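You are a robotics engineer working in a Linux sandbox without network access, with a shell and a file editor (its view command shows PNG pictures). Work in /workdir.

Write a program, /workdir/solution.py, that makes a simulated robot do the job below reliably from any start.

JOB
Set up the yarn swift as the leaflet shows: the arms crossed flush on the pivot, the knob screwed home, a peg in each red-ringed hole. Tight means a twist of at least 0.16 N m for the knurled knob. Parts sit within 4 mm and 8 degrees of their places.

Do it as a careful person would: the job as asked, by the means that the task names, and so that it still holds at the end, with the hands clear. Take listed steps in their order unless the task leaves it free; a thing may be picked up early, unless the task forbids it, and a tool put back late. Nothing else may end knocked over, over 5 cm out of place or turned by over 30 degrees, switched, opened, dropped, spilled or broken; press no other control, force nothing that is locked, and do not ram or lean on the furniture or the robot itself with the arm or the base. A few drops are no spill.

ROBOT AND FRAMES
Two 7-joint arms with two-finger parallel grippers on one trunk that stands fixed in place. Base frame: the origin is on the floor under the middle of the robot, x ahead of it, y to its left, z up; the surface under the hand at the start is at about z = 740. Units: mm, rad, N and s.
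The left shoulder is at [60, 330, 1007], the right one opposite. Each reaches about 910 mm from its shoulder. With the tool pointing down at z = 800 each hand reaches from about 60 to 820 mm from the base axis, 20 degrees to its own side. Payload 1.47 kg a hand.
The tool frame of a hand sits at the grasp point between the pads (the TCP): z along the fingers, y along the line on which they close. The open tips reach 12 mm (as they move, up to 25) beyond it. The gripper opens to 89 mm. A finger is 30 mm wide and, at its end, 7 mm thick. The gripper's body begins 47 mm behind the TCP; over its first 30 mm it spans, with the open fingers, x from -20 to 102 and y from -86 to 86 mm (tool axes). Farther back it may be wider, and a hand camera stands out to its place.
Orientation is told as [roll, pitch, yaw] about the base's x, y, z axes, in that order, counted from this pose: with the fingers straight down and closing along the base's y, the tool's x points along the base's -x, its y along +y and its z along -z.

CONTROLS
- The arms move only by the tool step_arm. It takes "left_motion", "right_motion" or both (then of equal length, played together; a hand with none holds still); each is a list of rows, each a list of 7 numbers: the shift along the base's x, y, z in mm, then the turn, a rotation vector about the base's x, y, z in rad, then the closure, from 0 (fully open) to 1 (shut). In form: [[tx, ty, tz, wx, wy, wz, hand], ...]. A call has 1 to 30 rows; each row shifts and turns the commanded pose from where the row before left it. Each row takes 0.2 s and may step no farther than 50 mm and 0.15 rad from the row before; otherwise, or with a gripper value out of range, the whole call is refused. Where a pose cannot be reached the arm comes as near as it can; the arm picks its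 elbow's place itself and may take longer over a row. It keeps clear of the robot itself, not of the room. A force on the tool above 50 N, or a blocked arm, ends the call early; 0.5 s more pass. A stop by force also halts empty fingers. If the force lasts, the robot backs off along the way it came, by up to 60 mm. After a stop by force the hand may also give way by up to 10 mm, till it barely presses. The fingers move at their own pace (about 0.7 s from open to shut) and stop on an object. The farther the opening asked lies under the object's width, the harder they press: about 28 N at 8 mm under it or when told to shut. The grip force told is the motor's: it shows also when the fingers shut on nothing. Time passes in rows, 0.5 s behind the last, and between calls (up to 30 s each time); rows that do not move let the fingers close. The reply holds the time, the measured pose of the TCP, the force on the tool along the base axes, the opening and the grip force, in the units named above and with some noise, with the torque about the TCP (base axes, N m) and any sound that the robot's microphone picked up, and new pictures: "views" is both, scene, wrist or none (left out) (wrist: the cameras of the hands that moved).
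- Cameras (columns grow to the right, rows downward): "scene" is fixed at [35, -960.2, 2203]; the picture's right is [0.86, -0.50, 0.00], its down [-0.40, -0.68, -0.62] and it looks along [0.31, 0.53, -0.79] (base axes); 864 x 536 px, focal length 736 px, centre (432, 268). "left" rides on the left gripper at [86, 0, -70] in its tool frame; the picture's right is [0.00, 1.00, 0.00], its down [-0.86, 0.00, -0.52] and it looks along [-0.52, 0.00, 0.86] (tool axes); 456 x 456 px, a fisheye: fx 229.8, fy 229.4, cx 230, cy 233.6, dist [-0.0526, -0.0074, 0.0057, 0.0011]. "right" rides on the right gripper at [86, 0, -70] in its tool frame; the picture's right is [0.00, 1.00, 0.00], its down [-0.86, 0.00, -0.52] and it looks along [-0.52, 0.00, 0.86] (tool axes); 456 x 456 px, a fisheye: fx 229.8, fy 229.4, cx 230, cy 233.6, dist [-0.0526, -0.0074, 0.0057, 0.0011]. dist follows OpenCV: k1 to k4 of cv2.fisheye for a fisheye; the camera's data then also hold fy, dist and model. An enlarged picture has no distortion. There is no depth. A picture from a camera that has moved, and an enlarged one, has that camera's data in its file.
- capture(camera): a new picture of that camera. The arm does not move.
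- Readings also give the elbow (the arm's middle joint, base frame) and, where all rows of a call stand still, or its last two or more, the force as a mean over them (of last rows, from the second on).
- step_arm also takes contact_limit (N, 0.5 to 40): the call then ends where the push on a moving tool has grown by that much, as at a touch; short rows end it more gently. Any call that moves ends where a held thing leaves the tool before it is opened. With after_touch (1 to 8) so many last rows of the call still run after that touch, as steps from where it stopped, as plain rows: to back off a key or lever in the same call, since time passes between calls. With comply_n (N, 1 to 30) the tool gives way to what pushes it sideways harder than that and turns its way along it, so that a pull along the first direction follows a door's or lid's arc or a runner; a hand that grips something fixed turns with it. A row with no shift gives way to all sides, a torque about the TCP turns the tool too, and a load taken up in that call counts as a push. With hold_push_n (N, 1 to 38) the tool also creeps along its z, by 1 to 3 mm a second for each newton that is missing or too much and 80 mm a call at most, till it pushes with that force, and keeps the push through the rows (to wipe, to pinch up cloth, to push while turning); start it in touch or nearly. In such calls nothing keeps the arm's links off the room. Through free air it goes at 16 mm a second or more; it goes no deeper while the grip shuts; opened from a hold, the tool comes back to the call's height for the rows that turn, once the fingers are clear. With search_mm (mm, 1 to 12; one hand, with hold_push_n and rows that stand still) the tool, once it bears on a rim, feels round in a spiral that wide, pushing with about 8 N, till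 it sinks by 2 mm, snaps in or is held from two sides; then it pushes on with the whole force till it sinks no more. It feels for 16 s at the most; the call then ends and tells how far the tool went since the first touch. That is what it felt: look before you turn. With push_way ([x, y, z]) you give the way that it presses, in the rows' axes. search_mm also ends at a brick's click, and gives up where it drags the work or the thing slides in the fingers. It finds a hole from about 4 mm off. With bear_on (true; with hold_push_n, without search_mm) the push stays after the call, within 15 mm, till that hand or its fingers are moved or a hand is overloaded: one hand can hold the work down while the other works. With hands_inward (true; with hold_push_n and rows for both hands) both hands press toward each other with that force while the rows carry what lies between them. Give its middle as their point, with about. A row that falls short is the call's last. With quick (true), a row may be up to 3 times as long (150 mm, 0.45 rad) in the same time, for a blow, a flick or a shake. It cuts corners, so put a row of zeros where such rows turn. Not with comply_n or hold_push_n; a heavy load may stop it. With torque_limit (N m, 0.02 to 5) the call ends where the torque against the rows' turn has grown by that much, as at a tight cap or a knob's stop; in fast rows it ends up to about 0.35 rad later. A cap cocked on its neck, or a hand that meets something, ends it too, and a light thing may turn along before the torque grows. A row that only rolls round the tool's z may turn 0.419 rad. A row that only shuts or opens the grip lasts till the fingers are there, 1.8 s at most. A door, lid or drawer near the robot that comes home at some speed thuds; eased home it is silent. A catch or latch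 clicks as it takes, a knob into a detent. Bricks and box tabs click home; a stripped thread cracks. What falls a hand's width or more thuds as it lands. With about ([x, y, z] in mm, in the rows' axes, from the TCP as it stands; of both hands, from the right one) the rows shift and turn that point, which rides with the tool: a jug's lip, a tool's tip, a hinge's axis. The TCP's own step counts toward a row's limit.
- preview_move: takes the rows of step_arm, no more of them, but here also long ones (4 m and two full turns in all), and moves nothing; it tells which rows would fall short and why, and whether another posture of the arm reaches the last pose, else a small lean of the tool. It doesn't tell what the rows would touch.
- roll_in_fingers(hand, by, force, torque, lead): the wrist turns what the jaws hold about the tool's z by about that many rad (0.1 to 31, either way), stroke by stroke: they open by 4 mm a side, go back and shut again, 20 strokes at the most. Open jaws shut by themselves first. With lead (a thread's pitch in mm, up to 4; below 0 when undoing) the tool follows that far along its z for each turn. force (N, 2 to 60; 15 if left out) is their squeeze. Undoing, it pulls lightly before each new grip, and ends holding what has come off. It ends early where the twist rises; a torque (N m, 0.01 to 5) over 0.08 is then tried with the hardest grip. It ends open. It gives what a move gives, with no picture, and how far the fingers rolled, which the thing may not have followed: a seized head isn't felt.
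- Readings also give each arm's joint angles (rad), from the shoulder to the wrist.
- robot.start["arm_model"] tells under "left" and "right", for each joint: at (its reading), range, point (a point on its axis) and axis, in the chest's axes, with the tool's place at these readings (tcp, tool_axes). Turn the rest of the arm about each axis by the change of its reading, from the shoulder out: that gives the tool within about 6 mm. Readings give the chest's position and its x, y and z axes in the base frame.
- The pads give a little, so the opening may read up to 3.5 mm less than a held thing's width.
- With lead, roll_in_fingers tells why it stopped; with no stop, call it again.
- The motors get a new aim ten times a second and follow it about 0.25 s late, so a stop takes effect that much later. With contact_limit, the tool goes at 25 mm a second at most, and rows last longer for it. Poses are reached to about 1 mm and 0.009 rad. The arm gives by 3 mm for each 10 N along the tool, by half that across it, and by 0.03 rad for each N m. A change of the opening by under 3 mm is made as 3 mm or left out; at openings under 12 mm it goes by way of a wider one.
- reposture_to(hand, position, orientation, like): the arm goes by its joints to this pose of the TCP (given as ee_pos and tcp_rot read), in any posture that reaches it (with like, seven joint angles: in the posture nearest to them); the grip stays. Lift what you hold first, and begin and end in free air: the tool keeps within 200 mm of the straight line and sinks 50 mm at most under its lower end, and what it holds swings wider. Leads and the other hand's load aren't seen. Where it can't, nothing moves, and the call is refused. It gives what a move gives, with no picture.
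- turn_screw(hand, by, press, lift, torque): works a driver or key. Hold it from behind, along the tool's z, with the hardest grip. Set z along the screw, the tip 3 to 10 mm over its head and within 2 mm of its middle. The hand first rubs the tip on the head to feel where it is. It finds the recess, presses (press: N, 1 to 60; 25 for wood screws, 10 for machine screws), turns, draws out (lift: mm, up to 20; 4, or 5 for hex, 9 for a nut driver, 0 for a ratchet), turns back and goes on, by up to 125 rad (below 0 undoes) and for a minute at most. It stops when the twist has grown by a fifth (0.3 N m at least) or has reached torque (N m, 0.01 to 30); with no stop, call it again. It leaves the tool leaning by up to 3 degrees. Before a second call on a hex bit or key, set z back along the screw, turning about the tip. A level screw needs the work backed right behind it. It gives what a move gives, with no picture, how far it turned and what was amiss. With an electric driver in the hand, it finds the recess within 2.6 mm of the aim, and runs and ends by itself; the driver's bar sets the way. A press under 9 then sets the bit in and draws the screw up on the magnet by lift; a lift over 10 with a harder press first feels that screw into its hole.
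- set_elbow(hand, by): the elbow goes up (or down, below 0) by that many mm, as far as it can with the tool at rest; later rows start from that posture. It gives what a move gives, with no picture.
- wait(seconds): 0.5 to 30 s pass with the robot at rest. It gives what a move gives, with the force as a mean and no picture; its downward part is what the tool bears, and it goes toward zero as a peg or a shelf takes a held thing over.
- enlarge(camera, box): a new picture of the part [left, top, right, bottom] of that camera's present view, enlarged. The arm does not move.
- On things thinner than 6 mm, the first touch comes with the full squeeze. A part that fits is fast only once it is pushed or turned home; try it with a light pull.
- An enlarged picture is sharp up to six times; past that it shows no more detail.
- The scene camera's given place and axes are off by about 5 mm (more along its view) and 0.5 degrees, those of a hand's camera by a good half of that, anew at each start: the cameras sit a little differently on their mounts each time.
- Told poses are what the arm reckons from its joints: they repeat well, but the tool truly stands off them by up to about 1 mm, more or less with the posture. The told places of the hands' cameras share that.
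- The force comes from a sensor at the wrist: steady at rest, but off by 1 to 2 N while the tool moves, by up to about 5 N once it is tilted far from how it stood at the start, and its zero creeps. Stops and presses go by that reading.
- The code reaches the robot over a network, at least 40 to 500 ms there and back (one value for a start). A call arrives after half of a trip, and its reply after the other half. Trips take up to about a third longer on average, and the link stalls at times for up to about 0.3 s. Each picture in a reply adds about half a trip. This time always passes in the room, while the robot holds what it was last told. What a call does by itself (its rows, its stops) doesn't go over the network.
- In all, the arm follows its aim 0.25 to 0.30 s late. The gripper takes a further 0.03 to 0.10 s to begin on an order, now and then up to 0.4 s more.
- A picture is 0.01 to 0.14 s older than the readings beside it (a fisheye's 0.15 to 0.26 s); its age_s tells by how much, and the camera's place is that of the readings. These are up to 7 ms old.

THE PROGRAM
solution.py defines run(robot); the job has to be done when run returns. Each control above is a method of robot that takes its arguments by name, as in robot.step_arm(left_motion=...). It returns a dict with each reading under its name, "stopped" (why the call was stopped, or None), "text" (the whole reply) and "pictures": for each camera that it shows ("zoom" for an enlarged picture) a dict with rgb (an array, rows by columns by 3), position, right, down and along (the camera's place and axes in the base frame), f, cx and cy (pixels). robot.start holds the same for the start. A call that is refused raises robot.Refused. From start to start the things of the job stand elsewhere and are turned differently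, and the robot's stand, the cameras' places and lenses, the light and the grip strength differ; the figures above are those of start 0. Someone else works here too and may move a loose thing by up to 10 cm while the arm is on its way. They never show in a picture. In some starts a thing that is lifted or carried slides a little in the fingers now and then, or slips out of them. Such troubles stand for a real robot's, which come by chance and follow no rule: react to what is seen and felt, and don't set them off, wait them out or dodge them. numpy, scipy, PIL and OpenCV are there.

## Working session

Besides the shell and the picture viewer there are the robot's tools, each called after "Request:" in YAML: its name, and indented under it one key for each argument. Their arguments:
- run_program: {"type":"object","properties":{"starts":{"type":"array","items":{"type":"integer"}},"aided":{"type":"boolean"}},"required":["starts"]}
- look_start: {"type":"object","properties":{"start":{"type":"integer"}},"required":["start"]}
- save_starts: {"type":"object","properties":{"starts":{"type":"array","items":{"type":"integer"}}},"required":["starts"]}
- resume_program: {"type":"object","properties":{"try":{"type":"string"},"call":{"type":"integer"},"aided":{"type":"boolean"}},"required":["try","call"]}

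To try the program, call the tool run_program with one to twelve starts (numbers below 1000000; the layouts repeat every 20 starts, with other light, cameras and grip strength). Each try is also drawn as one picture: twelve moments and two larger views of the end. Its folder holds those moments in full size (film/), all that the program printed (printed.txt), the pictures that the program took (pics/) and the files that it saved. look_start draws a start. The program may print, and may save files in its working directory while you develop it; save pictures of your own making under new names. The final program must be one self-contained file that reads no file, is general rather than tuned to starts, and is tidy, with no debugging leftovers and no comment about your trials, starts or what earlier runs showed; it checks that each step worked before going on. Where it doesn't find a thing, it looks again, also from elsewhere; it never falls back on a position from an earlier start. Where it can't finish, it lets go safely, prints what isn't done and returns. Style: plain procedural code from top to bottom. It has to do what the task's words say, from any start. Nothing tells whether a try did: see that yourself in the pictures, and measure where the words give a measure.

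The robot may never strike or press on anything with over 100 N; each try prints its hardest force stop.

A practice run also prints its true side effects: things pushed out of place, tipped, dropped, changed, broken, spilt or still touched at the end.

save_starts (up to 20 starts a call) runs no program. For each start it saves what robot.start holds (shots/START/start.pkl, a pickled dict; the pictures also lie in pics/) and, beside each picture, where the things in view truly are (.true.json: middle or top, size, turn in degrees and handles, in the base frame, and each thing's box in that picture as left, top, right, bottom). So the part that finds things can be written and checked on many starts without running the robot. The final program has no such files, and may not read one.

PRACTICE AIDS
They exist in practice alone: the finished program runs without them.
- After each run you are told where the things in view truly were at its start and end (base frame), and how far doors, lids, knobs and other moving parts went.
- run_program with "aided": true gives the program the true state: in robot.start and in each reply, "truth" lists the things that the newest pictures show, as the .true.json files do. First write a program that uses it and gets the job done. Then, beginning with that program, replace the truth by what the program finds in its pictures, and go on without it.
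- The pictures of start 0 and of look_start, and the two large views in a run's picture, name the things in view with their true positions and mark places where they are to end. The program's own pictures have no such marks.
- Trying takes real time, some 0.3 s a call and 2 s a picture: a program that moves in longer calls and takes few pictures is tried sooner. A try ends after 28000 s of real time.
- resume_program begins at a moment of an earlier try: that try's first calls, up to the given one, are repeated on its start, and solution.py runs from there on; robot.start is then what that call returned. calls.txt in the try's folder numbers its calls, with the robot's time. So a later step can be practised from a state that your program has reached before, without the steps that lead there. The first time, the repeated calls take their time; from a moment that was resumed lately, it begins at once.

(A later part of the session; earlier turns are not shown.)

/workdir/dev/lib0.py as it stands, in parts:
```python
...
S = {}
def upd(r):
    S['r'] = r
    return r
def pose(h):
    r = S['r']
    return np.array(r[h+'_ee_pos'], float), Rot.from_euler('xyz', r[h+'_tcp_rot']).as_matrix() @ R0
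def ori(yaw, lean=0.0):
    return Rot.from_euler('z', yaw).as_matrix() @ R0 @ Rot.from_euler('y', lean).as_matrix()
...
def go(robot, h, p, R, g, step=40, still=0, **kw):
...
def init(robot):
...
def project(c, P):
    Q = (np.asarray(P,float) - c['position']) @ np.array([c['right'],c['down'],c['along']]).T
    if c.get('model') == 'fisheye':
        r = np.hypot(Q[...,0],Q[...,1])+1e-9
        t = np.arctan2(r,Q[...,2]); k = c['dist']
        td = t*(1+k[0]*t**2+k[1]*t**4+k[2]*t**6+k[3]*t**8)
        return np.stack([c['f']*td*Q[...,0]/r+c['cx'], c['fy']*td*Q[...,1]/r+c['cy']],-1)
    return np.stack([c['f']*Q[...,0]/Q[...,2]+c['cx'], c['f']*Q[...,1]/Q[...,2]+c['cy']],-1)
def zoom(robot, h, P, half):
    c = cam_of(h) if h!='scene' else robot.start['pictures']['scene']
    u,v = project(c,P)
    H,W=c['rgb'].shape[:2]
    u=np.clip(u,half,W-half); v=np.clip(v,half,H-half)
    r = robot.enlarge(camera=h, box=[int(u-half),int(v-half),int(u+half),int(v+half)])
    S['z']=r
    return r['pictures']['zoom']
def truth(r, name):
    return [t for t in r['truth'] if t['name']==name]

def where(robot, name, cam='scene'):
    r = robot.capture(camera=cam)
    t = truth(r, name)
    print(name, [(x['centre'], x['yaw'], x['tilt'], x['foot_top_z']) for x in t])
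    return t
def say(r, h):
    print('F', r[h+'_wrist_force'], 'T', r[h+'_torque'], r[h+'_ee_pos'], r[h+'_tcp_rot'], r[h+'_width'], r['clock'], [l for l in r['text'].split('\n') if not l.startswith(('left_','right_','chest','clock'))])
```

View /workdir/dev/m.png

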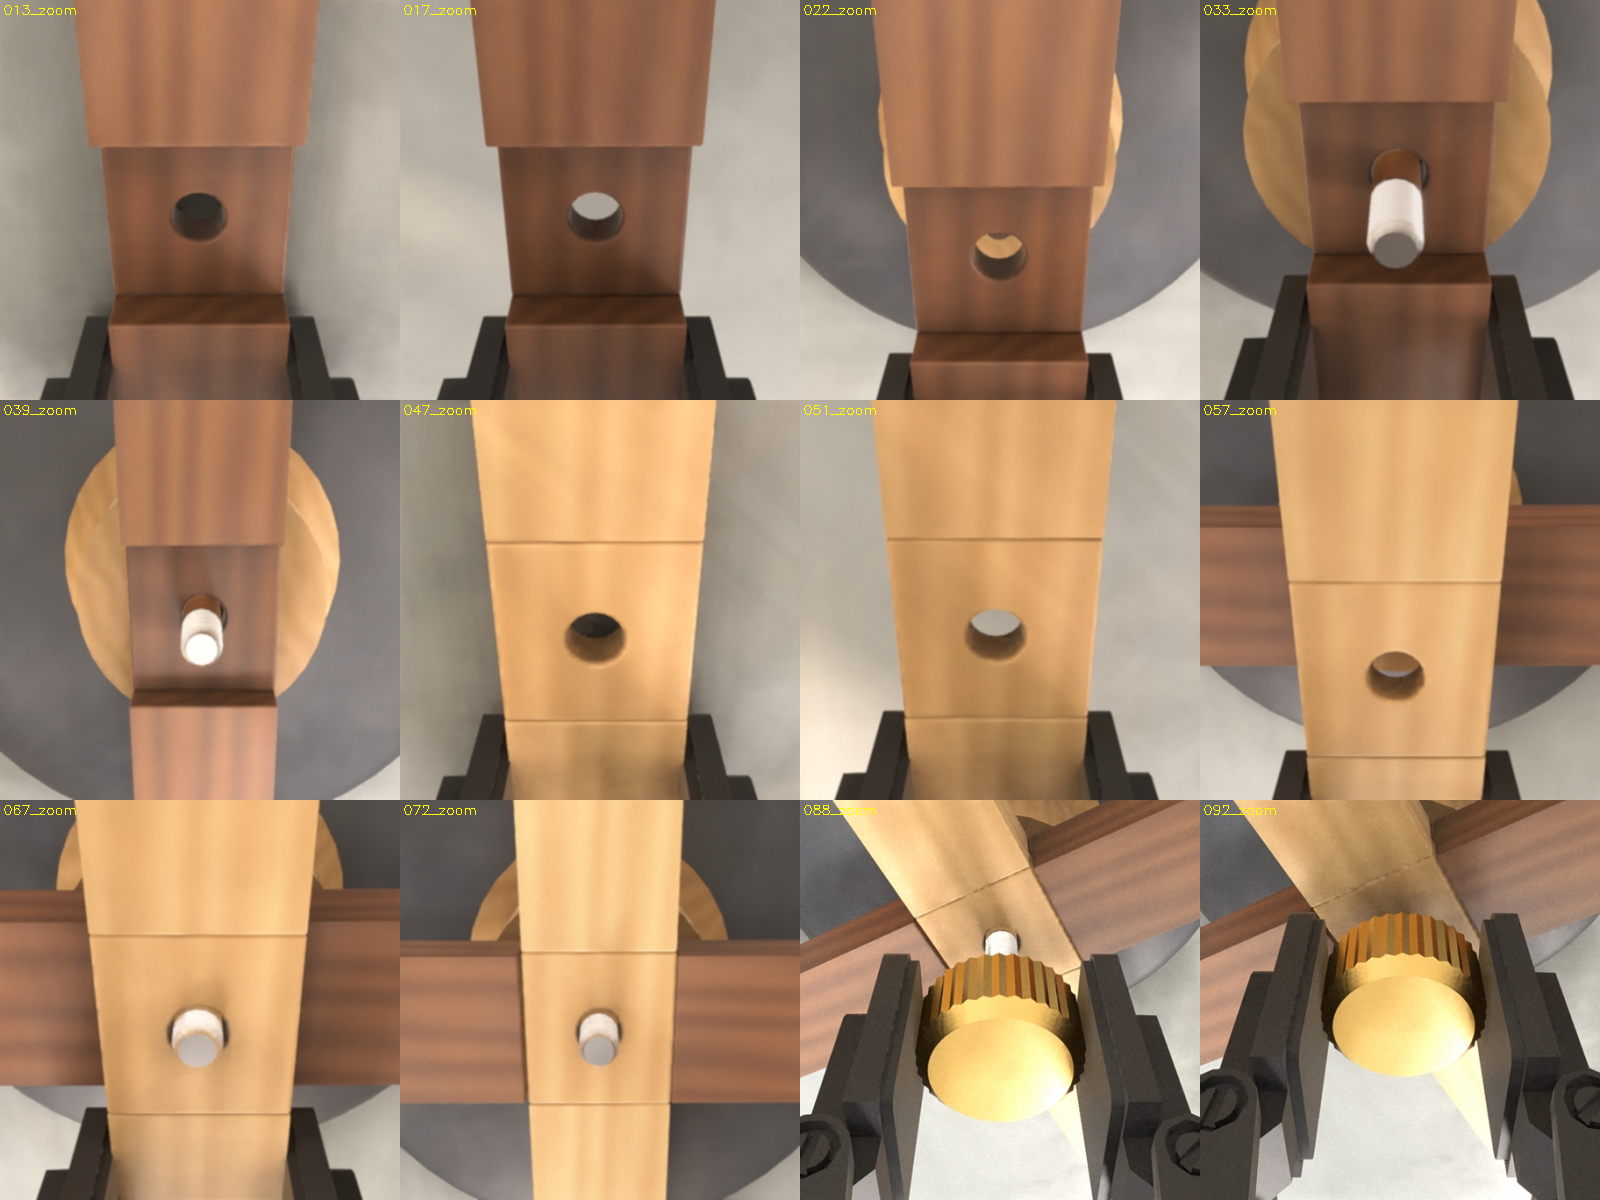

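```bash
cd /workdir
tail -3 runs/005_start9/calls.txt | cut -c1-200
cat > dev/e4.py <<'EOF'
def get(robot,name,cam):
    t = where(robot,name,cam)[0]
    return np.array(t['centre']), np.radians(t['yaw'])
def near(a, ref, per):
    return a + per*np.round((ref-a)/per)
def run(robot):
    init(robot)
    h='right'
    for i in range(3):
        r=upd(robot.roll_in_fingers(hand=h,by=30,force=15,lead=1.25,torque=0.25))
        say(r,h)
        for n in ('knurled knob','swift base','dark swift arm'): where(robot,n,'scene')
        if r['fingers rolled']<29: break
    S['cmd'][h]=pose(h)
    p,R=pose(h)
    b=np.array([541,-70,0.])
    go(robot,h,p,R,1,still=3)
    for i in range(3):
        r=upd(robot.step_arm(right_motion=[[0,0,0,0,0,-0.02,1]]*8+[[0,0,0,0,0,0,1]]*2))
        say(r,h)
        for n in ('knurled knob','swift base','dark swift arm'): where(robot,n,'scene')
    S['cmd'][h]=pose(h)
    p,R=pose(h)
    go(robot,h,p,R,0.3,still=3)
    go(robot,h,p+[0,0,100],R,0.3)
    print(S['r']['right_joint angles'])
EOF
cat dev/lib0.py dev/e4.py > solution.py
```

```text
88 162.9 s capture
89 163.1 s capture
90 163.3 s capture
```

Request:
resume_program:
  try: "005_start9"
  call: 90
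  aided: true

```text
start 9: the program ran to its end; ended at 243 s after 21 calls; force stops 0; side effects: none; picture: runs/006_start9/film.png
truly, at the start (base frame, mm): swift base middle [541.0, -70.0, 781.0], turned -153.0 degrees; dark swift arm middle [480.0, 116.0, 749.0], turned -5.0 degrees; pale swift arm middle [644.0, 290.0, 749.0], turned 1.0 degrees; yarn peg middle [429.0, -281.0, 800.0], turned -81.0 degrees; yarn peg middle [480.0, -273.0, 800.0], turned -81.0 degrees; yarn peg middle [532.0, -265.0, 800.0], turned -81.0 degrees; yarn peg middle [583.0, -258.0, 800.0], turned -81.0 degrees; knurled knob middle [348.0, -174.0, 751.0], turned 86.0 degrees; peg holder middle [506.0, -269.0, 750.0], turned -81.0 degrees; knob nut middle [358.0, 388.0, 752.0], turned -90.0 degrees; basket hoop middle [518.0, 430.0, 747.0], turned 0.0 degrees; knob nut middle [358.0, 450.0, 752.0], turned -90.0 degrees
truly, at the end (base frame, mm): swift base middle [541.0, -70.0, 781.0], turned -153.0 degrees; dark swift arm middle [541.0, -71.0, 799.0], turned -43.0 degrees; pale swift arm middle [541.0, -70.0, 799.0], turned 47.0 degrees; yarn peg middle [429.0, -281.0, 800.0], turned -81.0 degrees; yarn peg middle [480.0, -273.0, 800.0], turned -81.0 degrees; yarn peg middle [532.0, -265.0, 800.0], turned -81.0 degrees; yarn peg middle [583.0, -258.0, 800.0], turned -81.0 degrees; knurled knob middle [541.0, -70.0, 821.0], turned -120.0 degrees; knob nut middle [358.0, 388.0, 752.0], turned -90.0 degrees; knob nut middle [358.0, 450.0, 752.0], turned -90.0 degrees; peg holder middle [506.0, -269.0, 750.0], turned -81.0 degrees; basket hoop middle [518.0, 430.0, 747.0], turned 0.0 degrees; leaflet middle [818.0, -88.0, 873.0], turned -89.0 degrees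; basket handle middle [363.0, 610.0, 757.0], turned -90.0 degrees; basket base middle [513.0, 635.0, 816.0], turned -90.0 degrees; felt carrot middle [363.0, 769.0, 798.0], turned -90.0 degrees
F [0.4, 0.1, 0.3] T [-0.03, 0.06, 0.0] [541.4, -70.4, 839.0] [-0.007, -0.004, 0.342] 51.2 227.0 ['fingers rolled: 15.708', 'strokes: 6']
knurled knob [([541.0, -70.0, 821.0], -93.0, 0, [809.0, 832.0])]
swift base [([541.0, -70.0, 781.0], -153.0, 0, [740.0, 822.0])]
dark swift arm [([541.0, -71.0, 799.0], -43.0, 0, [790.0, 808.0])]
right err [-0.1  0.   0. ] [0. 0. 0.] F [0.5, 0.2, 0.4] T [-0.04, 0.07, 0.0] w 34.1 20.1 t 229.4
F [0.0, 0.0, 0.4] T [-0.04, 0.06, 0.03] [541.4, -70.4, 838.9] [-0.007, -0.004, 0.183] 34.1 232.1 ["right joints allow a turn about the tool's z of: [0.175, -6.283]"]
knurled knob [([541.0, -70.0, 821.0], -102.0, 0, [809.0, 832.0])]
swift base [([541.0, -70.0, 781.0], -153.0, 0, [740.0, 822.0])]
dark swift arm [([541.0, -71.0, 799.0], -43.0, 0, [790.0, 808.0])]
F [0.0, 0.1, 0.0] T [-0.05, 0.06, 0.02] [541.4, -70.4, 838.9] [-0.005, -0.002, 0.024] 34.1 235.5 ["right joints allow a turn about the tool's z of: [0.0, -6.283]"]
knurled knob [([541.0, -70.0, 821.0], -111.0, 0, [809.0, 832.0])]
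swift base [([541.0, -70.0, 781.0], -153.0, 0, [740.0, 822.0])]
dark swift arm [([541.0, -71.0, 799.0], -43.0, 0, [790.0, 808.0])]
F [0.3, -0.4, 0.0] T [-0.02, 0.08, 0.01] [541.5, -70.5, 839.0] [-0.002, 0.002, -0.133] 34.1 238.9 ["right joints allow a turn about the tool's z of: [0.0, -6.283]"]
knurled knob [([541.0, -70.0, 821.0], -120.0, 0, [809.0, 832.0])]
swift base [([541.0, -70.0, 781.0], -153.0, 0, [740.0, 822.0])]
dark swift arm [([541.0, -71.0, 799.0], -43.0, 0, [790.0, 808.0])]
right err [ 0.   0.  -0.1] [ 0.    -0.    -0.008] F [0.3, 0.0, -0.2] T [-0.01, 0.05, 0.0] w 62.4 0.0 t 241.5
right err [-0.2  0.4 -0.5] [-0.    -0.002 -0.007] F [0.3, 0.2, 0.1] T [-0.02, 0.04, -0.01] w 62.4 0.0 t 242.8
[1.511, 1.304, -1.805, 1.669, 1.274, 1.77, 3.065]
```

```bash
cd /workdir && tail -2 runs/006_start9/calls.txt | cut -c1-200
cat > dev/e5.py <<'EOF'
def run(robot):
    init(robot)
    h='right'
    b=np.array([541.4,-70.4,0.])
    for y in (-1.0,-1.7):
        go(robot,h,b+[0,0,940],ori(y),0.3)
    print(S['r']['right_joint angles'],S['r']['right_elbow'])
    go(robot,h,b+[0,0,838],ori(-1.7),0.45)
    for k in range(4):
        go(robot,h,b+[0,0,838],ori(-1.7),1,still=2)
        tot=0
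        for i in range(5):
            r=upd(robot.step_arm(right_motion=[[0,0,-0.02,0,0,-0.1,1]]*4, torque_limit=0.1))
            say(r,h)
            if r['stopped']: break
        for n in ('knurled knob','swift base','dark swift arm'): where(robot,n,'scene')
        S['cmd'][h]=pose(h)
        if r['stopped']: break
        p,R=pose(h)
        go(robot,h,p,R,0.45,still=2)
        go(robot,h,b+[0,0,838],ori(-1.7),0.45)
    print(S['r']['right_joint angles'],S['r']['right_elbow'])
    for i in range(14):
        r=upd(robot.step_arm(right_motion=[[0,0,0,0,0,-0.04,1]]*1+[[0,0,0,0,0,0,1]]*3))
        say(r,h)
        t=robot.capture(camera='scene')
        print([(n,truth(t,n)[0]['yaw']) for n in ('knurled knob','swift base','dark swift arm')])
EOF
cat dev/lib0.py dev/e5.py > solution.py
```

```text
110 241.5 s step_arm
111 242.8 s step_arm
```

Request:
resume_program:
  try: "006_start9"
  call: 111
  aided: true

```text
start 9: the program ran to its end; ended at 307 s after 77 calls; force stops 0; side effects: swift knob is still touched; picture: runs/007_start9/film.png
truly, at the start (base frame, mm): swift base middle [541.0, -70.0, 781.0], turned -153.0 degrees; dark swift arm middle [480.0, 116.0, 749.0], turned -5.0 degrees; pale swift arm middle [644.0, 290.0, 749.0], turned 1.0 degrees; yarn peg middle [429.0, -281.0, 800.0], turned -81.0 degrees; yarn peg middle [480.0, -273.0, 800.0], turned -81.0 degrees; yarn peg middle [532.0, -265.0, 800.0], turned -81.0 degrees; yarn peg middle [583.0, -258.0, 800.0], turned -81.0 degrees; knurled knob middle [348.0, -174.0, 751.0], turned 86.0 degrees; peg holder middle [506.0, -269.0, 750.0], turned -81.0 degrees; knob nut middle [358.0, 388.0, 752.0], turned -90.0 degrees; basket hoop middle [518.0, 430.0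, 747.0], turned 0.0 degrees; knob nut middle [358.0, 450.0, 752.0], turned -90.0 degrees
truly, at the end (base frame, mm): swift base middle [541.0, -70.0, 781.0], turned -153.0 degrees; dark swift arm middle [541.0, -71.0, 799.0], turned -43.0 degrees; pale swift arm middle [541.0, -70.0, 799.0], turned 47.0 degrees; yarn peg middle [429.0, -281.0, 800.0], turned -81.0 degrees; yarn peg middle [480.0, -273.0, 800.0], turned -81.0 degrees; yarn peg middle [532.0, -265.0, 800.0], turned -81.0 degrees; yarn peg middle [583.0, -258.0, 800.0], turned -81.0 degrees; knurled knob middle [541.0, -70.0, 821.0], turned -120.0 degrees; peg holder middle [506.0, -269.0, 750.0], turned -81.0 degrees; knob nut middle [358.0, 388.0, 752.0], turned -90.0 degrees; knob nut middle [358.0, 450.0, 752.0], turned -90.0 degrees; leaflet middle [818.0, -88.0, 873.0], turned -89.0 degrees; basket hoop middle [518.0, 430.0, 747.0], turned 0.0 degrees; basket handle middle [363.0, 610.0, 757.0], turned -90.0 degrees; basket base middle [513.0, 635.0, 816.0], turned -90.0 degrees; felt carrot middle [363.0, 769.0, 798.0], turned -90.0 degrees
 a turn about the tool's z of: [0.0, -6.109]"]
[('knurled knob', -120.0), ('swift base', -153.0), ('dark swift arm', -43.0)]
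F [0.4, 0.1, 0.3] T [-0.02, 0.04, -0.01] [541.3, -70.4, 836.3] [0.0, 0.0, -0.176] 34.1 291.4 ["right joints allow a turn about the tool's z of: [0.0, -6.109]"]
[('knurled knob', -120.0), ('swift base', -153.0), ('dark swift arm', -43.0)]
F [0.1, 0.0, 0.2] T [-0.01, 0.01, -0.01] [541.3, -70.4, 836.3] [0.0, 0.0, -0.176] 34.1 293.1 ["right joints allow a turn about the tool's z of: [0.0, -6.109]"]
[('knurled knob', -120.0), ('swift base', -153.0), ('dark swift arm', -43.0)]
F [0.1, 0.1, 0.0] T [-0.02, -0.01, -0.01] [541.3, -70.4, 836.3] [0.0, 0.0, -0.176] 34.1 294.8 ["right joints allow a turn about the tool's z of: [0.0, -6.109]"]
[('knurled knob', -120.0), ('swift base', -153.0), ('dark swift arm', -43.0)]
F [0.3, 0.0, 0.2] T [0.0, 0.02, -0.01] [541.3, -70.4, 836.3] [0.0, 0.0, -0.176] 34.1 296.5 ["right joints allow a turn about the tool's z of: [0.0, -6.109]"]
[('knurled knob', -120.0), ('swift base', -153.0), ('dark swift arm', -43.0)]
F [0.2, 0.1, 0.2] T [-0.02, 0.02, -0.01] [541.3, -70.4, 836.3] [0.0, 0.0, -0.176] 34.1 298.2 ["right joints allow a turn about the tool's z of: [0.0, -6.109]"]
[('knurled knob', -120.0), ('swift base', -153.0), ('dark swift arm', -43.0)]
F [0.3, -0.1, 0.4] T [0.0, 0.02, -0.01] [541.3, -70.4, 836.3] [0.0, 0.0, -0.176] 34.1 299.9 ["right joints allow a turn about the tool's z of: [0.0, -6.109]"]
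[('knurled knob', -120.0), ('swift base', -153.0), ('dark swift arm', -43.0)]
F [0.2, 0.1, 0.3] T [-0.03, 0.01, -0.01] [541.3, -70.4, 836.3] [0.0, 0.0, -0.176] 34.1 301.7 ["right joints allow a turn about the tool's z of: [0.0, -6.109]"]
[('knurled knob', -120.0), ('swift base', -153.0), ('dark swift arm', -43.0)]
F [0.1, 0.0, 0.1] T [-0.01, 0.0, -0.01] [541.3, -70.4, 836.3] [0.0, 0.0, -0.176] 34.1 303.4 ["right joints allow a turn about the tool's z of: [0.0, -6.109]"]
[('knurled knob', -120.0), ('swift base', -153.0), ('dark swift arm', -43.0)]
F [0.2, 0.0, 0.3] T [-0.01, 0.02, -0.01] [541.3, -70.4, 836.3] [0.0, 0.0, -0.176] 34.1 305.1 ["right joints allow a turn about the tool's z of: [0.0, -6.109]"]
[('knurled knob', -120.0), ('swift base', -153.0), ('dark swift arm', -43.0)]
F [0.2, 0.2, 0.3] T [-0.02, 0.01, 0.0] [541.3, -70.4, 836.3] [0.0, 0.0, -0.176] 34.1 306.8 ["right joints allow a turn about the tool's z of: [0.0, -6.109]"]
[('knurled knob', -120.0), ('swift base', -153.0), ('dark swift arm', -43.0)]
```

```bash
cd /workdir && python3 - <<'EOF'
s=open('dev/e5.py').read()
s=s.replace("for y in (-1.0,-1.7):","for y in (1.0,2.5,4.0,-1.7):")
s=s.replace("""        say(r,h)
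        t=robot.capture(camera='scene')
        print([""","""        t=robot.capture(camera='scene')
        print(r['right_torque'],r['right_wrist_force'],r['right_tcp_rot'][2],[""")
s=s.replace("            say(r,h)\n","            print(r['right_torque'],r['right_wrist_force'],r['right_tcp_rot'][2],r['stopped'])\n")
s=s.replace("(n,truth(t,n)[0]['yaw'])","truth(t,n)[0]['yaw']")
open('dev/e5.py','w').write(s)
EOF
cat dev/lib0.py dev/e5.py > solution.py
```

```text
(no output)
```

Request:
resume_program:
  try: "006_start9"
  call: 111
  aided: true

```text
start 9: the program ran to its end; ended at 298 s after 51 calls; force stops 0; side effects: swift knob is still touched; picture: runs/008_start9/film.png
truly, at the start (base frame, mm): swift base middle [541.0, -70.0, 781.0], turned -153.0 degrees; dark swift arm middle [480.0, 116.0, 749.0], turned -5.0 degrees; pale swift arm middle [644.0, 290.0, 749.0], turned 1.0 degrees; yarn peg middle [429.0, -281.0, 800.0], turned -81.0 degrees; yarn peg middle [480.0, -273.0, 800.0], turned -81.0 degrees; yarn peg middle [532.0, -265.0, 800.0], turned -81.0 degrees; yarn peg middle [583.0, -258.0, 800.0], turned -81.0 degrees; knurled knob middle [348.0, -174.0, 751.0], turned 86.0 degrees; peg holder middle [506.0, -269.0, 750.0], turned -81.0 degrees; knob nut middle [358.0, 388.0, 752.0], turned -90.0 degrees; basket hoop middle [518.0, 430.0, 747.0], turned 0.0 degrees; knob nut middle [358.0, 450.0, 752.0], turned -90.0 degrees
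truly, at the end (base frame, mm): swift base middle [541.0, -70.0, 781.0], turned -153.0 degrees; dark swift arm middle [541.0, -71.0, 799.0], turned -43.0 degrees; pale swift arm middle [541.0, -70.0, 799.0], turned 47.0 degrees; yarn peg middle [429.0, -281.0, 800.0], turned -81.0 degrees; yarn peg middle [480.0, -273.0, 800.0], turned -81.0 degrees; yarn peg middle [532.0, -265.0, 800.0], turned -81.0 degrees; yarn peg middle [583.0, -258.0, 800.0], turned -81.0 degrees; knurled knob middle [541.0, -70.0, 820.0], turned 89.0 degrees; peg holder middle [506.0, -269.0, 750.0], turned -81.0 degrees; knob nut middle [358.0, 388.0, 752.0], turned -90.0 degrees; knob nut middle [358.0, 450.0, 752.0], turned -90.0 degrees; leaflet middle [818.0, -88.0, 873.0], turned -89.0 degrees; basket hoop middle [518.0, 430.0, 747.0], turned 0.0 degrees; basket handle middle [363.0, 610.0, 757.0], turned -90.0 degrees; basket base middle [513.0, 635.0, 816.0], turned -90.0 degrees; felt carrot middle [363.0, 769.0, 798.0], turned -90.0 degrees
] w 62.4 0.0 t 251.5
right err [ 0.  -0.2  0.6] [-0.002  0.002 -0.   ] F [0.3, 0.5, 0.5] T [-0.07, 0.05, 0.0] w 62.4 0.1 t 253.2
[1.536, 0.78, -1.4, 1.712, 0.787, 1.353, -1.454] [118.9, -120.0, 1208.9]
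right err [-0.5 -0.1  0.1] [-0.003  0.002  0.002] F [0.2, 0.2, 0.2] T [-0.03, 0.02, 0.0] w 49.1 0.1 t 254.6
right err [-0.3 -0.2  0.3] [-0.003  0.002  0.002] F [-0.1, -0.2, 0.4] T [0.0, -0.01, -0.01] w 34.1 20.8 t 256.1
[-0.01, 0.04, 0.02] [0.5, -0.1, 0.2] -2.1 None
[-0.02, 0.03, 0.0] [0.0, 0.0, 0.0] -2.496 None
[-0.03, 0.03, -0.01] [-0.3, 0.5, 0.3] -2.897 None
[-0.04, 0.01, 0.01] [0.0, -0.1, 0.1] 2.986 None
[-0.03, 0.03, 0.02] [0.2, 0.1, 0.0] 2.583 None
knurled knob [([541.0, -70.0, 820.0], 125.0, 0, [809.0, 832.0])]
swift base [([541.0, -70.0, 781.0], -153.0, 0, [740.0, 822.0])]
dark swift arm [([541.0, -71.0, 799.0], -43.0, 0, [790.0, 808.0])]
right err [0. 0. 0.] [0. 0. 0.] F [0.2, 0.1, 0.1] T [-0.03, 0.02, 0.0] w 49.1 0.1 t 266.1
right err [0.3 0.  0.2] [ 0.007 -0.003 -0.   ] F [0.4, 0.1, 0.2] T [-0.02, 0.05, -0.01] w 49.1 0.1 t 269.8
right err [0.  0.2 0.2] [ 0.007 -0.001 -0.002] F [-1.3, 0.2, 0.3] T [-0.01, 0.08, -0.01] w 34.1 19.7 t 271.3
[-0.08, 0.04, -0.12] [0.0, 0.4, 0.1] -2.026 stopped in row 4 (right hand): the torque grew by the amount asked; the commanded pose is now the measured one
knurled knob [([541.0, -70.0, 820.0], 106.0, 0, [809.0, 832.0])]
swift base [([541.0, -70.0, 781.0], -153.0, 0, [740.0, 822.0])]
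dark swift arm [([541.0, -71.0, 799.0], -43.0, 0, [790.0, 808.0])]
[1.508, 0.93, -1.29, 1.829, 0.983, 1.192, -1.227] [125.9, -89.9, 1170.0]
[-0.05, 0.02, 0.14] [0.2, -0.1, 0.1] -2.056 [105.0, -153.0, -43.0]
[-0.01, 0.03, 0.15] [0.3, -0.4, 0.2] -2.1 [102.0, -153.0, -43.0]
[-0.04, 0.03, 0.18] [0.3, -0.1, 0.0] -2.134 [100.0, -153.0, -43.0]
[-0.09, 0.06, 0.22] [0.5, 0.2, 0.0] -2.176 [98.0, -153.0, -43.0]
[-0.05, 0.01, 0.23] [0.2, 0.0, 0.2] -2.215 [96.0, -153.0, -43.0]
[-0.05, 0.05, 0.23] [0.4, 0.0, 0.1] -2.251 [94.0, -153.0, -43.0]
[-0.05, 0.05, 0.28] [0.4, 0.1, 0.1] -2.291 [92.0, -153.0, -43.0]
[-0.02, 0.05, 0.23] [1.2, 0.6, 0.0] -2.335 [92.0, -153.0, -43.0]
[-0.05, 0.02, 0.18] [0.0, 0.1, 0.1] -2.377 [92.0, -153.0, -43.0]
[0.0, 0.1, 0.17] [1.2, 0.2, 0.1] -2.417 [92.0, -153.0, -43.0]
[-0.01, 0.01, 0.14] [-0.2, -0.3, 0.2] -2.46 [92.0, -153.0, -43.0]
[-0.03, 0.01, 0.21] [1.0, 0.4, 0.2] -2.498 [92.0, -153.0, -43.0]
[-0.05, 0.01, 0.27] [0.0, 0.0, 0.4] -2.532 [91.0, -153.0, -43.0]
[-0.04, 0.05, 0.29] [0.4, -0.2, 0.0] -2.569 [89.0, -153.0, -43.0]
```

```bash
cd /workdir && cut -c1-200 runs/008_start9/printed.txt | head -32
```

```text
right err [-0.1  0.3 -0.2] [-0.001  0.003  0.009] F [0.3, 0.2, 0.3] T [-0.04, 0.05, -0.01] w 62.4 0.0 t 245.7
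right err [-0.4  0.3  0.2] [-0.     0.003  0.005] F [0.1, 0.0, -0.1] T [-0.01, 0.02, 0.0] w 62.4 0.1 t 248.6
right err [-0.1 -0.1 -0.1] [-0.002  0.004  0.003] F [0.3, 0.2, 0.0] T [-0.04, 0.05, 0.0] w 62.4 0.0 t 251.5
right err [ 0.  -0.2  0.6] [-0.002  0.002 -0.   ] F [0.3, 0.5, 0.5] T [-0.07, 0.05, 0.0] w 62.4 0.1 t 253.2
[1.536, 0.78, -1.4, 1.712, 0.787, 1.353, -1.454] [118.9, -120.0, 1208.9]
right err [-0.5 -0.1  0.1] [-0.003  0.002  0.002] F [0.2, 0.2, 0.2] T [-0.03, 0.02, 0.0] w 49.1 0.1 t 254.6
right err [-0.3 -0.2  0.3] [-0.003  0.002  0.002] F [-0.1, -0.2, 0.4] T [0.0, -0.01, -0.01] w 34.1 20.8 t 256.1
[-0.01, 0.04, 0.02] [0.5, -0.1, 0.2] -2.1 None
[-0.02, 0.03, 0.0] [0.0, 0.0, 0.0] -2.496 None
[-0.03, 0.03, -0.01] [-0.3, 0.5, 0.3] -2.897 None
[-0.04, 0.01, 0.01] [0.0, -0.1, 0.1] 2.986 None
[-0.03, 0.03, 0.02] [0.2, 0.1, 0.0] 2.583 None
knurled knob [([541.0, -70.0, 820.0], 125.0, 0, [809.0, 832.0])]
swift base [([541.0, -70.0, 781.0], -153.0, 0, [740.0, 822.0])]
dark swift arm [([541.0, -71.0, 799.0], -43.0, 0, [790.0, 808.0])]
right err [0. 0. 0.] [0. 0. 0.] F [0.2, 0.1, 0.1] T [-0.03, 0.02, 0.0] w 49.1 0.1 t 266.1
right err [0.3 0.  0.2] [ 0.007 -0.003 -0.   ] F [0.4, 0.1, 0.2] T [-0.02, 0.05, -0.01] w 49.1 0.1 t 269.8
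right err [0.  0.2 0.2] [ 0.007 -0.001 -0.002] F [-1.3, 0.2, 0.3] T [-0.01, 0.08, -0.01] w 34.1 19.7 t 271.3
[-0.08, 0.04, -0.12] [0.0, 0.4, 0.1] -2.026 stopped in row 4 (right hand): the torque grew by the amount asked; the commanded pose is now the measured one
knurled knob [([541.0, -70.0, 820.0], 106.0, 0, [809.0, 832.0])]
swift base [([541.0, -70.0, 781.0], -153.0, 0, [740.0, 822.0])]
dark swift arm [([541.0, -71.0, 799.0], -43.0, 0, [790.0, 808.0])]
[1.508, 0.93, -1.29, 1.829, 0.983, 1.192, -1.227] [125.9, -89.9, 1170.0]
[-0.05, 0.02, 0.14] [0.2, -0.1, 0.1] -2.056 [105.0, -153.0, -43.0]
[-0.01, 0.03, 0.15] [0.3, -0.4, 0.2] -2.1 [102.0, -153.0, -43.0]
[-0.04, 0.03, 0.18] [0.3, -0.1, 0.0] -2.134 [100.0, -153.0, -43.0]
[-0.09, 0.06, 0.22] [0.5, 0.2, 0.0] -2.176 [98.0, -153.0, -43.0]
[-0.05, 0.01, 0.23] [0.2, 0.0, 0.2] -2.215 [96.0, -153.0, -43.0]
[-0.05, 0.05, 0.23] [0.4, 0.0, 0.1] -2.251 [94.0, -153.0, -43.0]
[-0.05, 0.05, 0.28] [0.4, 0.1, 0.1] -2.291 [92.0, -153.0, -43.0]
[-0.02, 0.05, 0.23] [1.2, 0.6, 0.0] -2.335 [92.0, -153.0, -43.0]
[-0.05, 0.02, 0.18] [0.0, 0.1, 0.1] -2.377 [92.0, -153.0, -43.0]
```

```bash
cd /workdir
cat > dev/meas.py <<'EOF'
import json, numpy as np, cv2, sys
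sys.path.insert(0,'dev')
from lib0 import project
def load(f):
    c=json.load(open(f+'.json')); c={k:(np.array(v) if isinstance(v,list) else v) for k,v in c.items()}
    c['rgb']=cv2.imread(f+'.png')[...,::-1]; return c
def ortho(c,cen,z,half,res):
    g=np.arange(-half,half,res)
    X,Y=np.meshgrid(g,g)
    P=np.stack([cen[0]+X,cen[1]-Y,np.full_like(X,z)],-1)
    uv=project(c,P).astype(np.float32)
    m=cv2.remap(np.ascontiguousarray(c['rgb']),uv[...,0],uv[...,1],cv2.INTER_LINEAR)
    for k in range(-half,half,10):
        i=int((k+half)/res); m[i,:8]=255; m[:8,i]=255
    return m
if __name__=='__main__':
    a=ortho(load('runs/003_start0/pics/019_zoom'),(502,229),758,60,0.2)
    b=ortho(load('runs/003_start0/pics/017_zoom'),(622,231),758,30,0.1)
    c=ortho(load('runs/003_start0/pics/009_zoom'),(579,132),749,30,0.1)
    cv2.imwrite('dev/m.png',np.hstack([a,b,c])[...,::-1])
EOF
python3 dev/meas.py
```

```text
(no output)
```

View /workdir/dev/m.png

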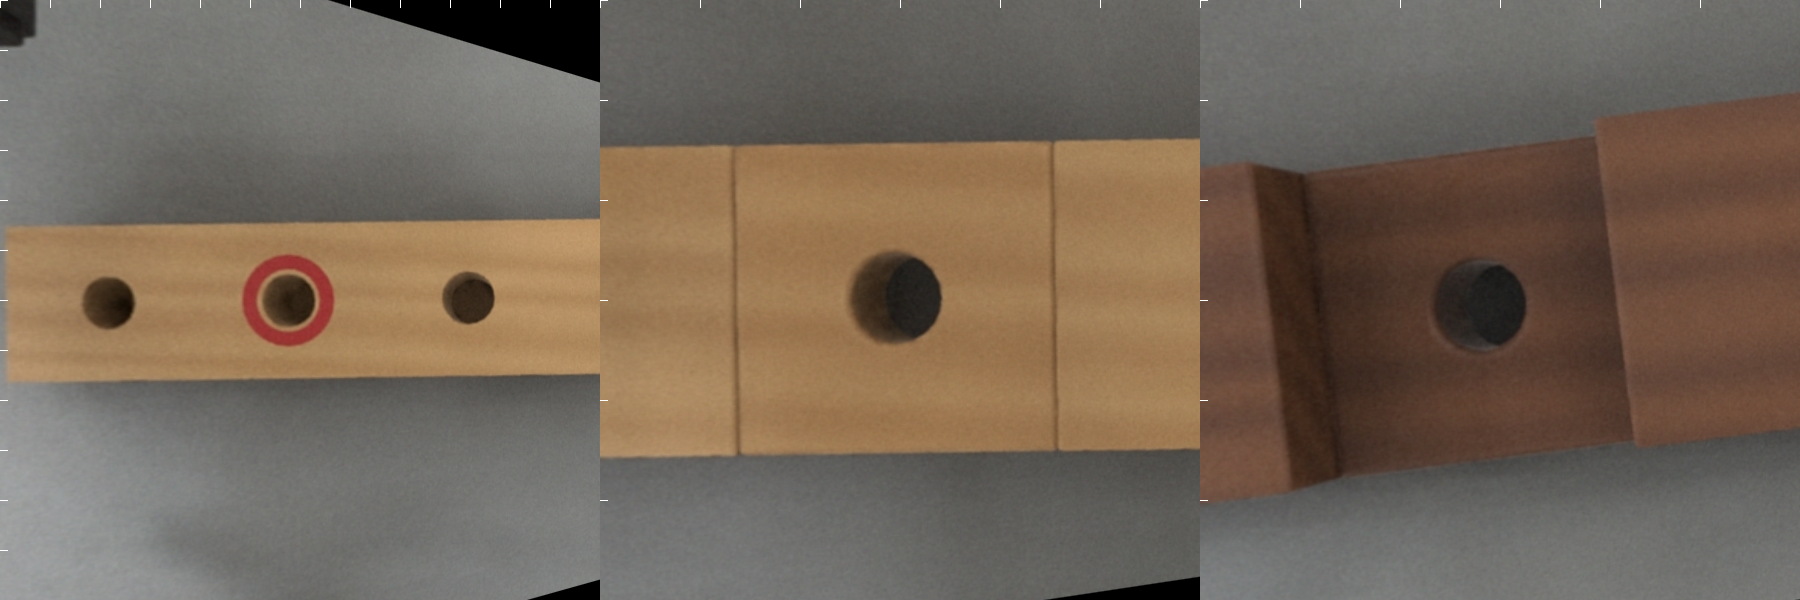

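```bash
cd /workdir
tail -1 runs/008_start9/calls.txt
cat > dev/e6.py <<'EOF'
def run(robot):
    init(robot)
    h='right'
    p,R=pose(h)
    go(robot,h,p,R,0.4,still=2)
    go(robot,h,p+[0,0,100],R,0.4)
    r=upd(robot.set_elbow(hand=h,by=150)); print(r['right_joint angles'],r['right_elbow']); say(r,h)
    S['cmd'][h]=pose(h)
    b=np.array([541,-70.4,0])
    Y=ori(-2.8)
    for pg,a,off in (([428.6,-281],-43+180,0),([480,-273],-43,1.5),([532,-265.3],47+180,2.5)):
        go(robot,h,[*pg,940],Y,0.5)
        go(robot,h,[*pg,850],Y,0.5)
        go(robot,h,[*pg,850],Y,1,still=2)
        go(robot,h,[*pg,940],Y,1)
        a=np.radians(a)
        q=b+(122.4+off)*np.array([np.cos(a),np.sin(a),0])
        go(robot,h,q+[0,0,940],Y,1)
        go(robot,h,q+[0,0,916],Y,1,still=2)
        zoom(robot,h,q+[0,0,810],38)
        go(robot,h,q+[0,0,890],Y,1,step=2,contact_limit=3)
        for i in range(6):
            p,R=S['cmd'][h]
            r=go(robot,h,p-[0,0,1.0],Y,1,still=2)
            if r['right_wrist_force'][2]>8: break
        t=robot.capture(camera='scene')
        print([(x['name'],x['centre'],x['yaw'],x['tilt']) for x in t['truth'] if 'swift' in x['name'] or x['name']=='yarn peg' and x['centre'][2]>810])
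        zoom(robot,h,q+[0,0,810],38)
        p,R=S['cmd'][h]
        go(robot,h,p,Y,0.5,still=2)
        go(robot,h,q+[0,0,960],Y,0.5)
    # spin
    a=np.radians(-43)
    q=b+60*np.array([np.cos(a),np.sin(a),0])
    Y=ori(a-np.pi)
    go(robot,h,q+[0,0,1000],Y,0.4)
    a=np.radians(47)
    q=b+70*np.array([np.cos(a),np.sin(a),0])
    Y=ori(a-np.pi)
    go(robot,h,q+[0,0,1000],Y,0.4)
    go(robot,h,q+[0,0,880],Y,0.4)
    print(S['r']['right_joint angles'],S['r']['right_elbow'])
EOF
sed -i '/^    # spin/,$d' dev/e6.py
cat >> dev/e6.py <<'EOF'
    a=np.radians(47)
    u=np.array([np.cos(a),np.sin(a),0]); v=np.array([-u[1],u[0],0])
    q=b+150*u-40*v
    Y=ori(a-np.pi)
    go(robot,h,q+[0,0,1000],Y,1)
    go(robot,h,q+[0,0,822],Y,1,contact_limit=5)
    for i in range(6):
        go(robot,h,q+[0,0,822]+v*(12+4*i),Y,1,still=2)
        t=robot.capture(camera='scene')
        print([(x['name'],x['centre'],x['yaw']) for x in t['truth'] if 'swift' in x['name'] or 'knurl' in x['name']])
    go(robot,h,q+[0,0,1000],Y,1)
EOF
cat dev/lib0.py dev/e6.py > solution.py
```

```text
162 297.6 s capture
```

Request:
resume_program:
  try: "008_start9"
  call: 162
  aided: true

```text
start 9: the program ran to its end; ended at 395 s after 73 calls; force stops 0; side effects: none; picture: runs/009_start9/film.png
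truly, at the start (base frame, mm): swift base middle [541.0, -70.0, 781.0], turned -153.0 degrees; dark swift arm middle [480.0, 116.0, 749.0], turned -5.0 degrees; pale swift arm middle [644.0, 290.0, 749.0], turned 1.0 degrees; yarn peg middle [429.0, -281.0, 800.0], turned -81.0 degrees; yarn peg middle [480.0, -273.0, 800.0], turned -81.0 degrees; yarn peg middle [532.0, -265.0, 800.0], turned -81.0 degrees; yarn peg middle [583.0, -258.0, 800.0], turned -81.0 degrees; knurled knob middle [348.0, -174.0, 751.0], turned 86.0 degrees; peg holder middle [506.0, -269.0, 750.0], turned -81.0 degrees; knob nut middle [358.0, 388.0, 752.0], turned -90.0 degrees; basket hoop middle [518.0, 430.0, 747.0], turned 0.0 degrees; knob nut middle [358.0, 450.0, 752.0], turned -90.0 degrees
truly, at the end (base frame, mm): swift base middle [541.0, -70.0, 781.0], turned -153.0 degrees; dark swift arm middle [541.0, -70.0, 799.0], turned -33.0 degrees; pale swift arm middle [541.0, -70.0, 799.0], turned 58.0 degrees; yarn peg middle [420.0, -19.0, 750.0], turned -52.0 degrees; yarn peg middle [578.0, -186.0, 750.0], turned 91.0 degrees; yarn peg middle [511.0, -134.0, 818.0], turned -34.0 degrees; yarn peg middle [583.0, -258.0, 800.0], turned -81.0 degrees; knurled knob middle [541.0, -70.0, 820.0], turned 89.0 degrees; leaflet middle [818.0, -88.0, 873.0], turned -89.0 degrees; knob nut middle [358.0, 388.0, 752.0], turned -90.0 degrees; knob nut middle [358.0, 450.0, 752.0], turned -90.0 degrees; basket hoop middle [518.0, 430.0, 747.0], turned 0.0 degrees; basket handle middle [363.0, 610.0, 757.0], turned -90.0 degrees; basket base middle [513.0, 635.0, 816.0], turned -90.0 degrees; peg holder middle [506.0, -269.0, 750.0], turned -81.0 degrees; felt carrot middle [363.0,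 769.0, 798.0], turned -90.0 degrees
0.2 5.8] [ 0.002 -0.011 -0.003] F [0.3, 0.2, 0.0] T [-0.03, 0.04, 0.0] w 43.9 0.0 t 372.4
right err [-0.  -0.3 -0.5] [ 0.001  0.    -0.005] F [0.4, 0.3, 0.0] T [-0.04, 0.05, 0.0] w 43.9 0.0 t 373.5
right err [-16.6 -13.6  -3. ] [ 0.001 -0.001 -0.032] F [0.3, 0.0, 0.6] T [-0.02, 0.05, 0.0] w 0.0 12.3 t 375.9
    ['right hand out of reach, approached as far as the arm can: row 8 (row 8: the arm is stretched; short by 22.0 mm and 0.035 rad)']
right err [-17.4 -13.9  -3.8] [-0.001  0.004 -0.034] F [0.4, 0.1, 0.1] T [-0.02, 0.05, 0.0] w 0.0 12.8 t 383.6
right err [-17.2 -13.9  -3.6] [-0.     0.003 -0.034] F [0.4, 0.2, -0.2] T [-0.04, 0.06, 0.0] w 0.0 12.3 t 384.9
[('swift base', [541.0, -70.0, 781.0], -153.0), ('dark swift arm', [541.0, -70.0, 799.0], -42.0), ('pale swift arm', [541.0, -70.0, 799.0], 50.0), ('knurled knob', [541.0, -70.0, 820.0], 89.0)]
right err [-16.8 -13.3  -3.8] [-0.     0.003 -0.034] F [0.5, -0.1, 0.0] T [0.01, 0.07, 0.0] w 0.0 12.3 t 386.5
[('swift base', [541.0, -70.0, 781.0], -153.0), ('dark swift arm', [541.0, -70.0, 799.0], -41.0), ('pale swift arm', [541.0, -70.0, 799.0], 51.0), ('knurled knob', [541.0, -70.0, 820.0], 89.0)]
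right err [-16.7 -13.4  -3.7] [-0.     0.003 -0.034] F [0.6, 0.1, 0.1] T [-0.02, 0.08, 0.0] w 0.0 12.1 t 388.0
[('swift base', [541.0, -70.0, 781.0], -153.0), ('dark swift arm', [541.0, -70.0, 799.0], -39.0), ('pale swift arm', [541.0, -70.0, 799.0], 53.0), ('knurled knob', [541.0, -70.0, 820.0], 89.0)]
right err [-16.4 -13.9  -3.9] [-0.     0.003 -0.034] F [0.5, 0.1, -0.3] T [-0.02, 0.07, 0.0] w 0.0 12.1 t 389.5
[('swift base', [541.0, -70.0, 781.0], -153.0), ('dark swift arm', [541.0, -70.0, 799.0], -37.0), ('pale swift arm', [541.0, -70.0, 799.0], 54.0), ('knurled knob', [541.0, -70.0, 820.0], 89.0)]
right err [-16.2 -13.6  -3.9] [-0.     0.003 -0.034] F [0.6, 0.1, -0.1] T [-0.02, 0.09, 0.0] w 0.0 12.1 t 391.0
[('swift base', [541.0, -70.0, 781.0], -153.0), ('dark swift arm', [541.0, -70.0, 799.0], -35.0), ('pale swift arm', [541.0, -70.0, 799.0], 56.0), ('knurled knob', [541.0, -70.0, 820.0], 89.0)]
right err [-16.4 -13.8  -4.1] [-0.     0.003 -0.034] F [0.6, -0.1, -0.1] T [0.0, 0.09, 0.0] w 0.0 11.9 t 392.5
[('swift base', [541.0, -70.0, 781.0], -153.0), ('dark swift arm', [541.0, -70.0, 799.0], -33.0), ('pale swift arm', [541.0, -70.0, 799.0], 58.0), ('knurled knob', [541.0, -70.0, 820.0], 89.0)]
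right err [-16.7 -14.5  -3.3] [ 0.004 -0.003 -0.034] F [0.5, -0.3, -0.7] T [0.04, 0.07, 0.0] w 0.0 12.0 t 394.5
```

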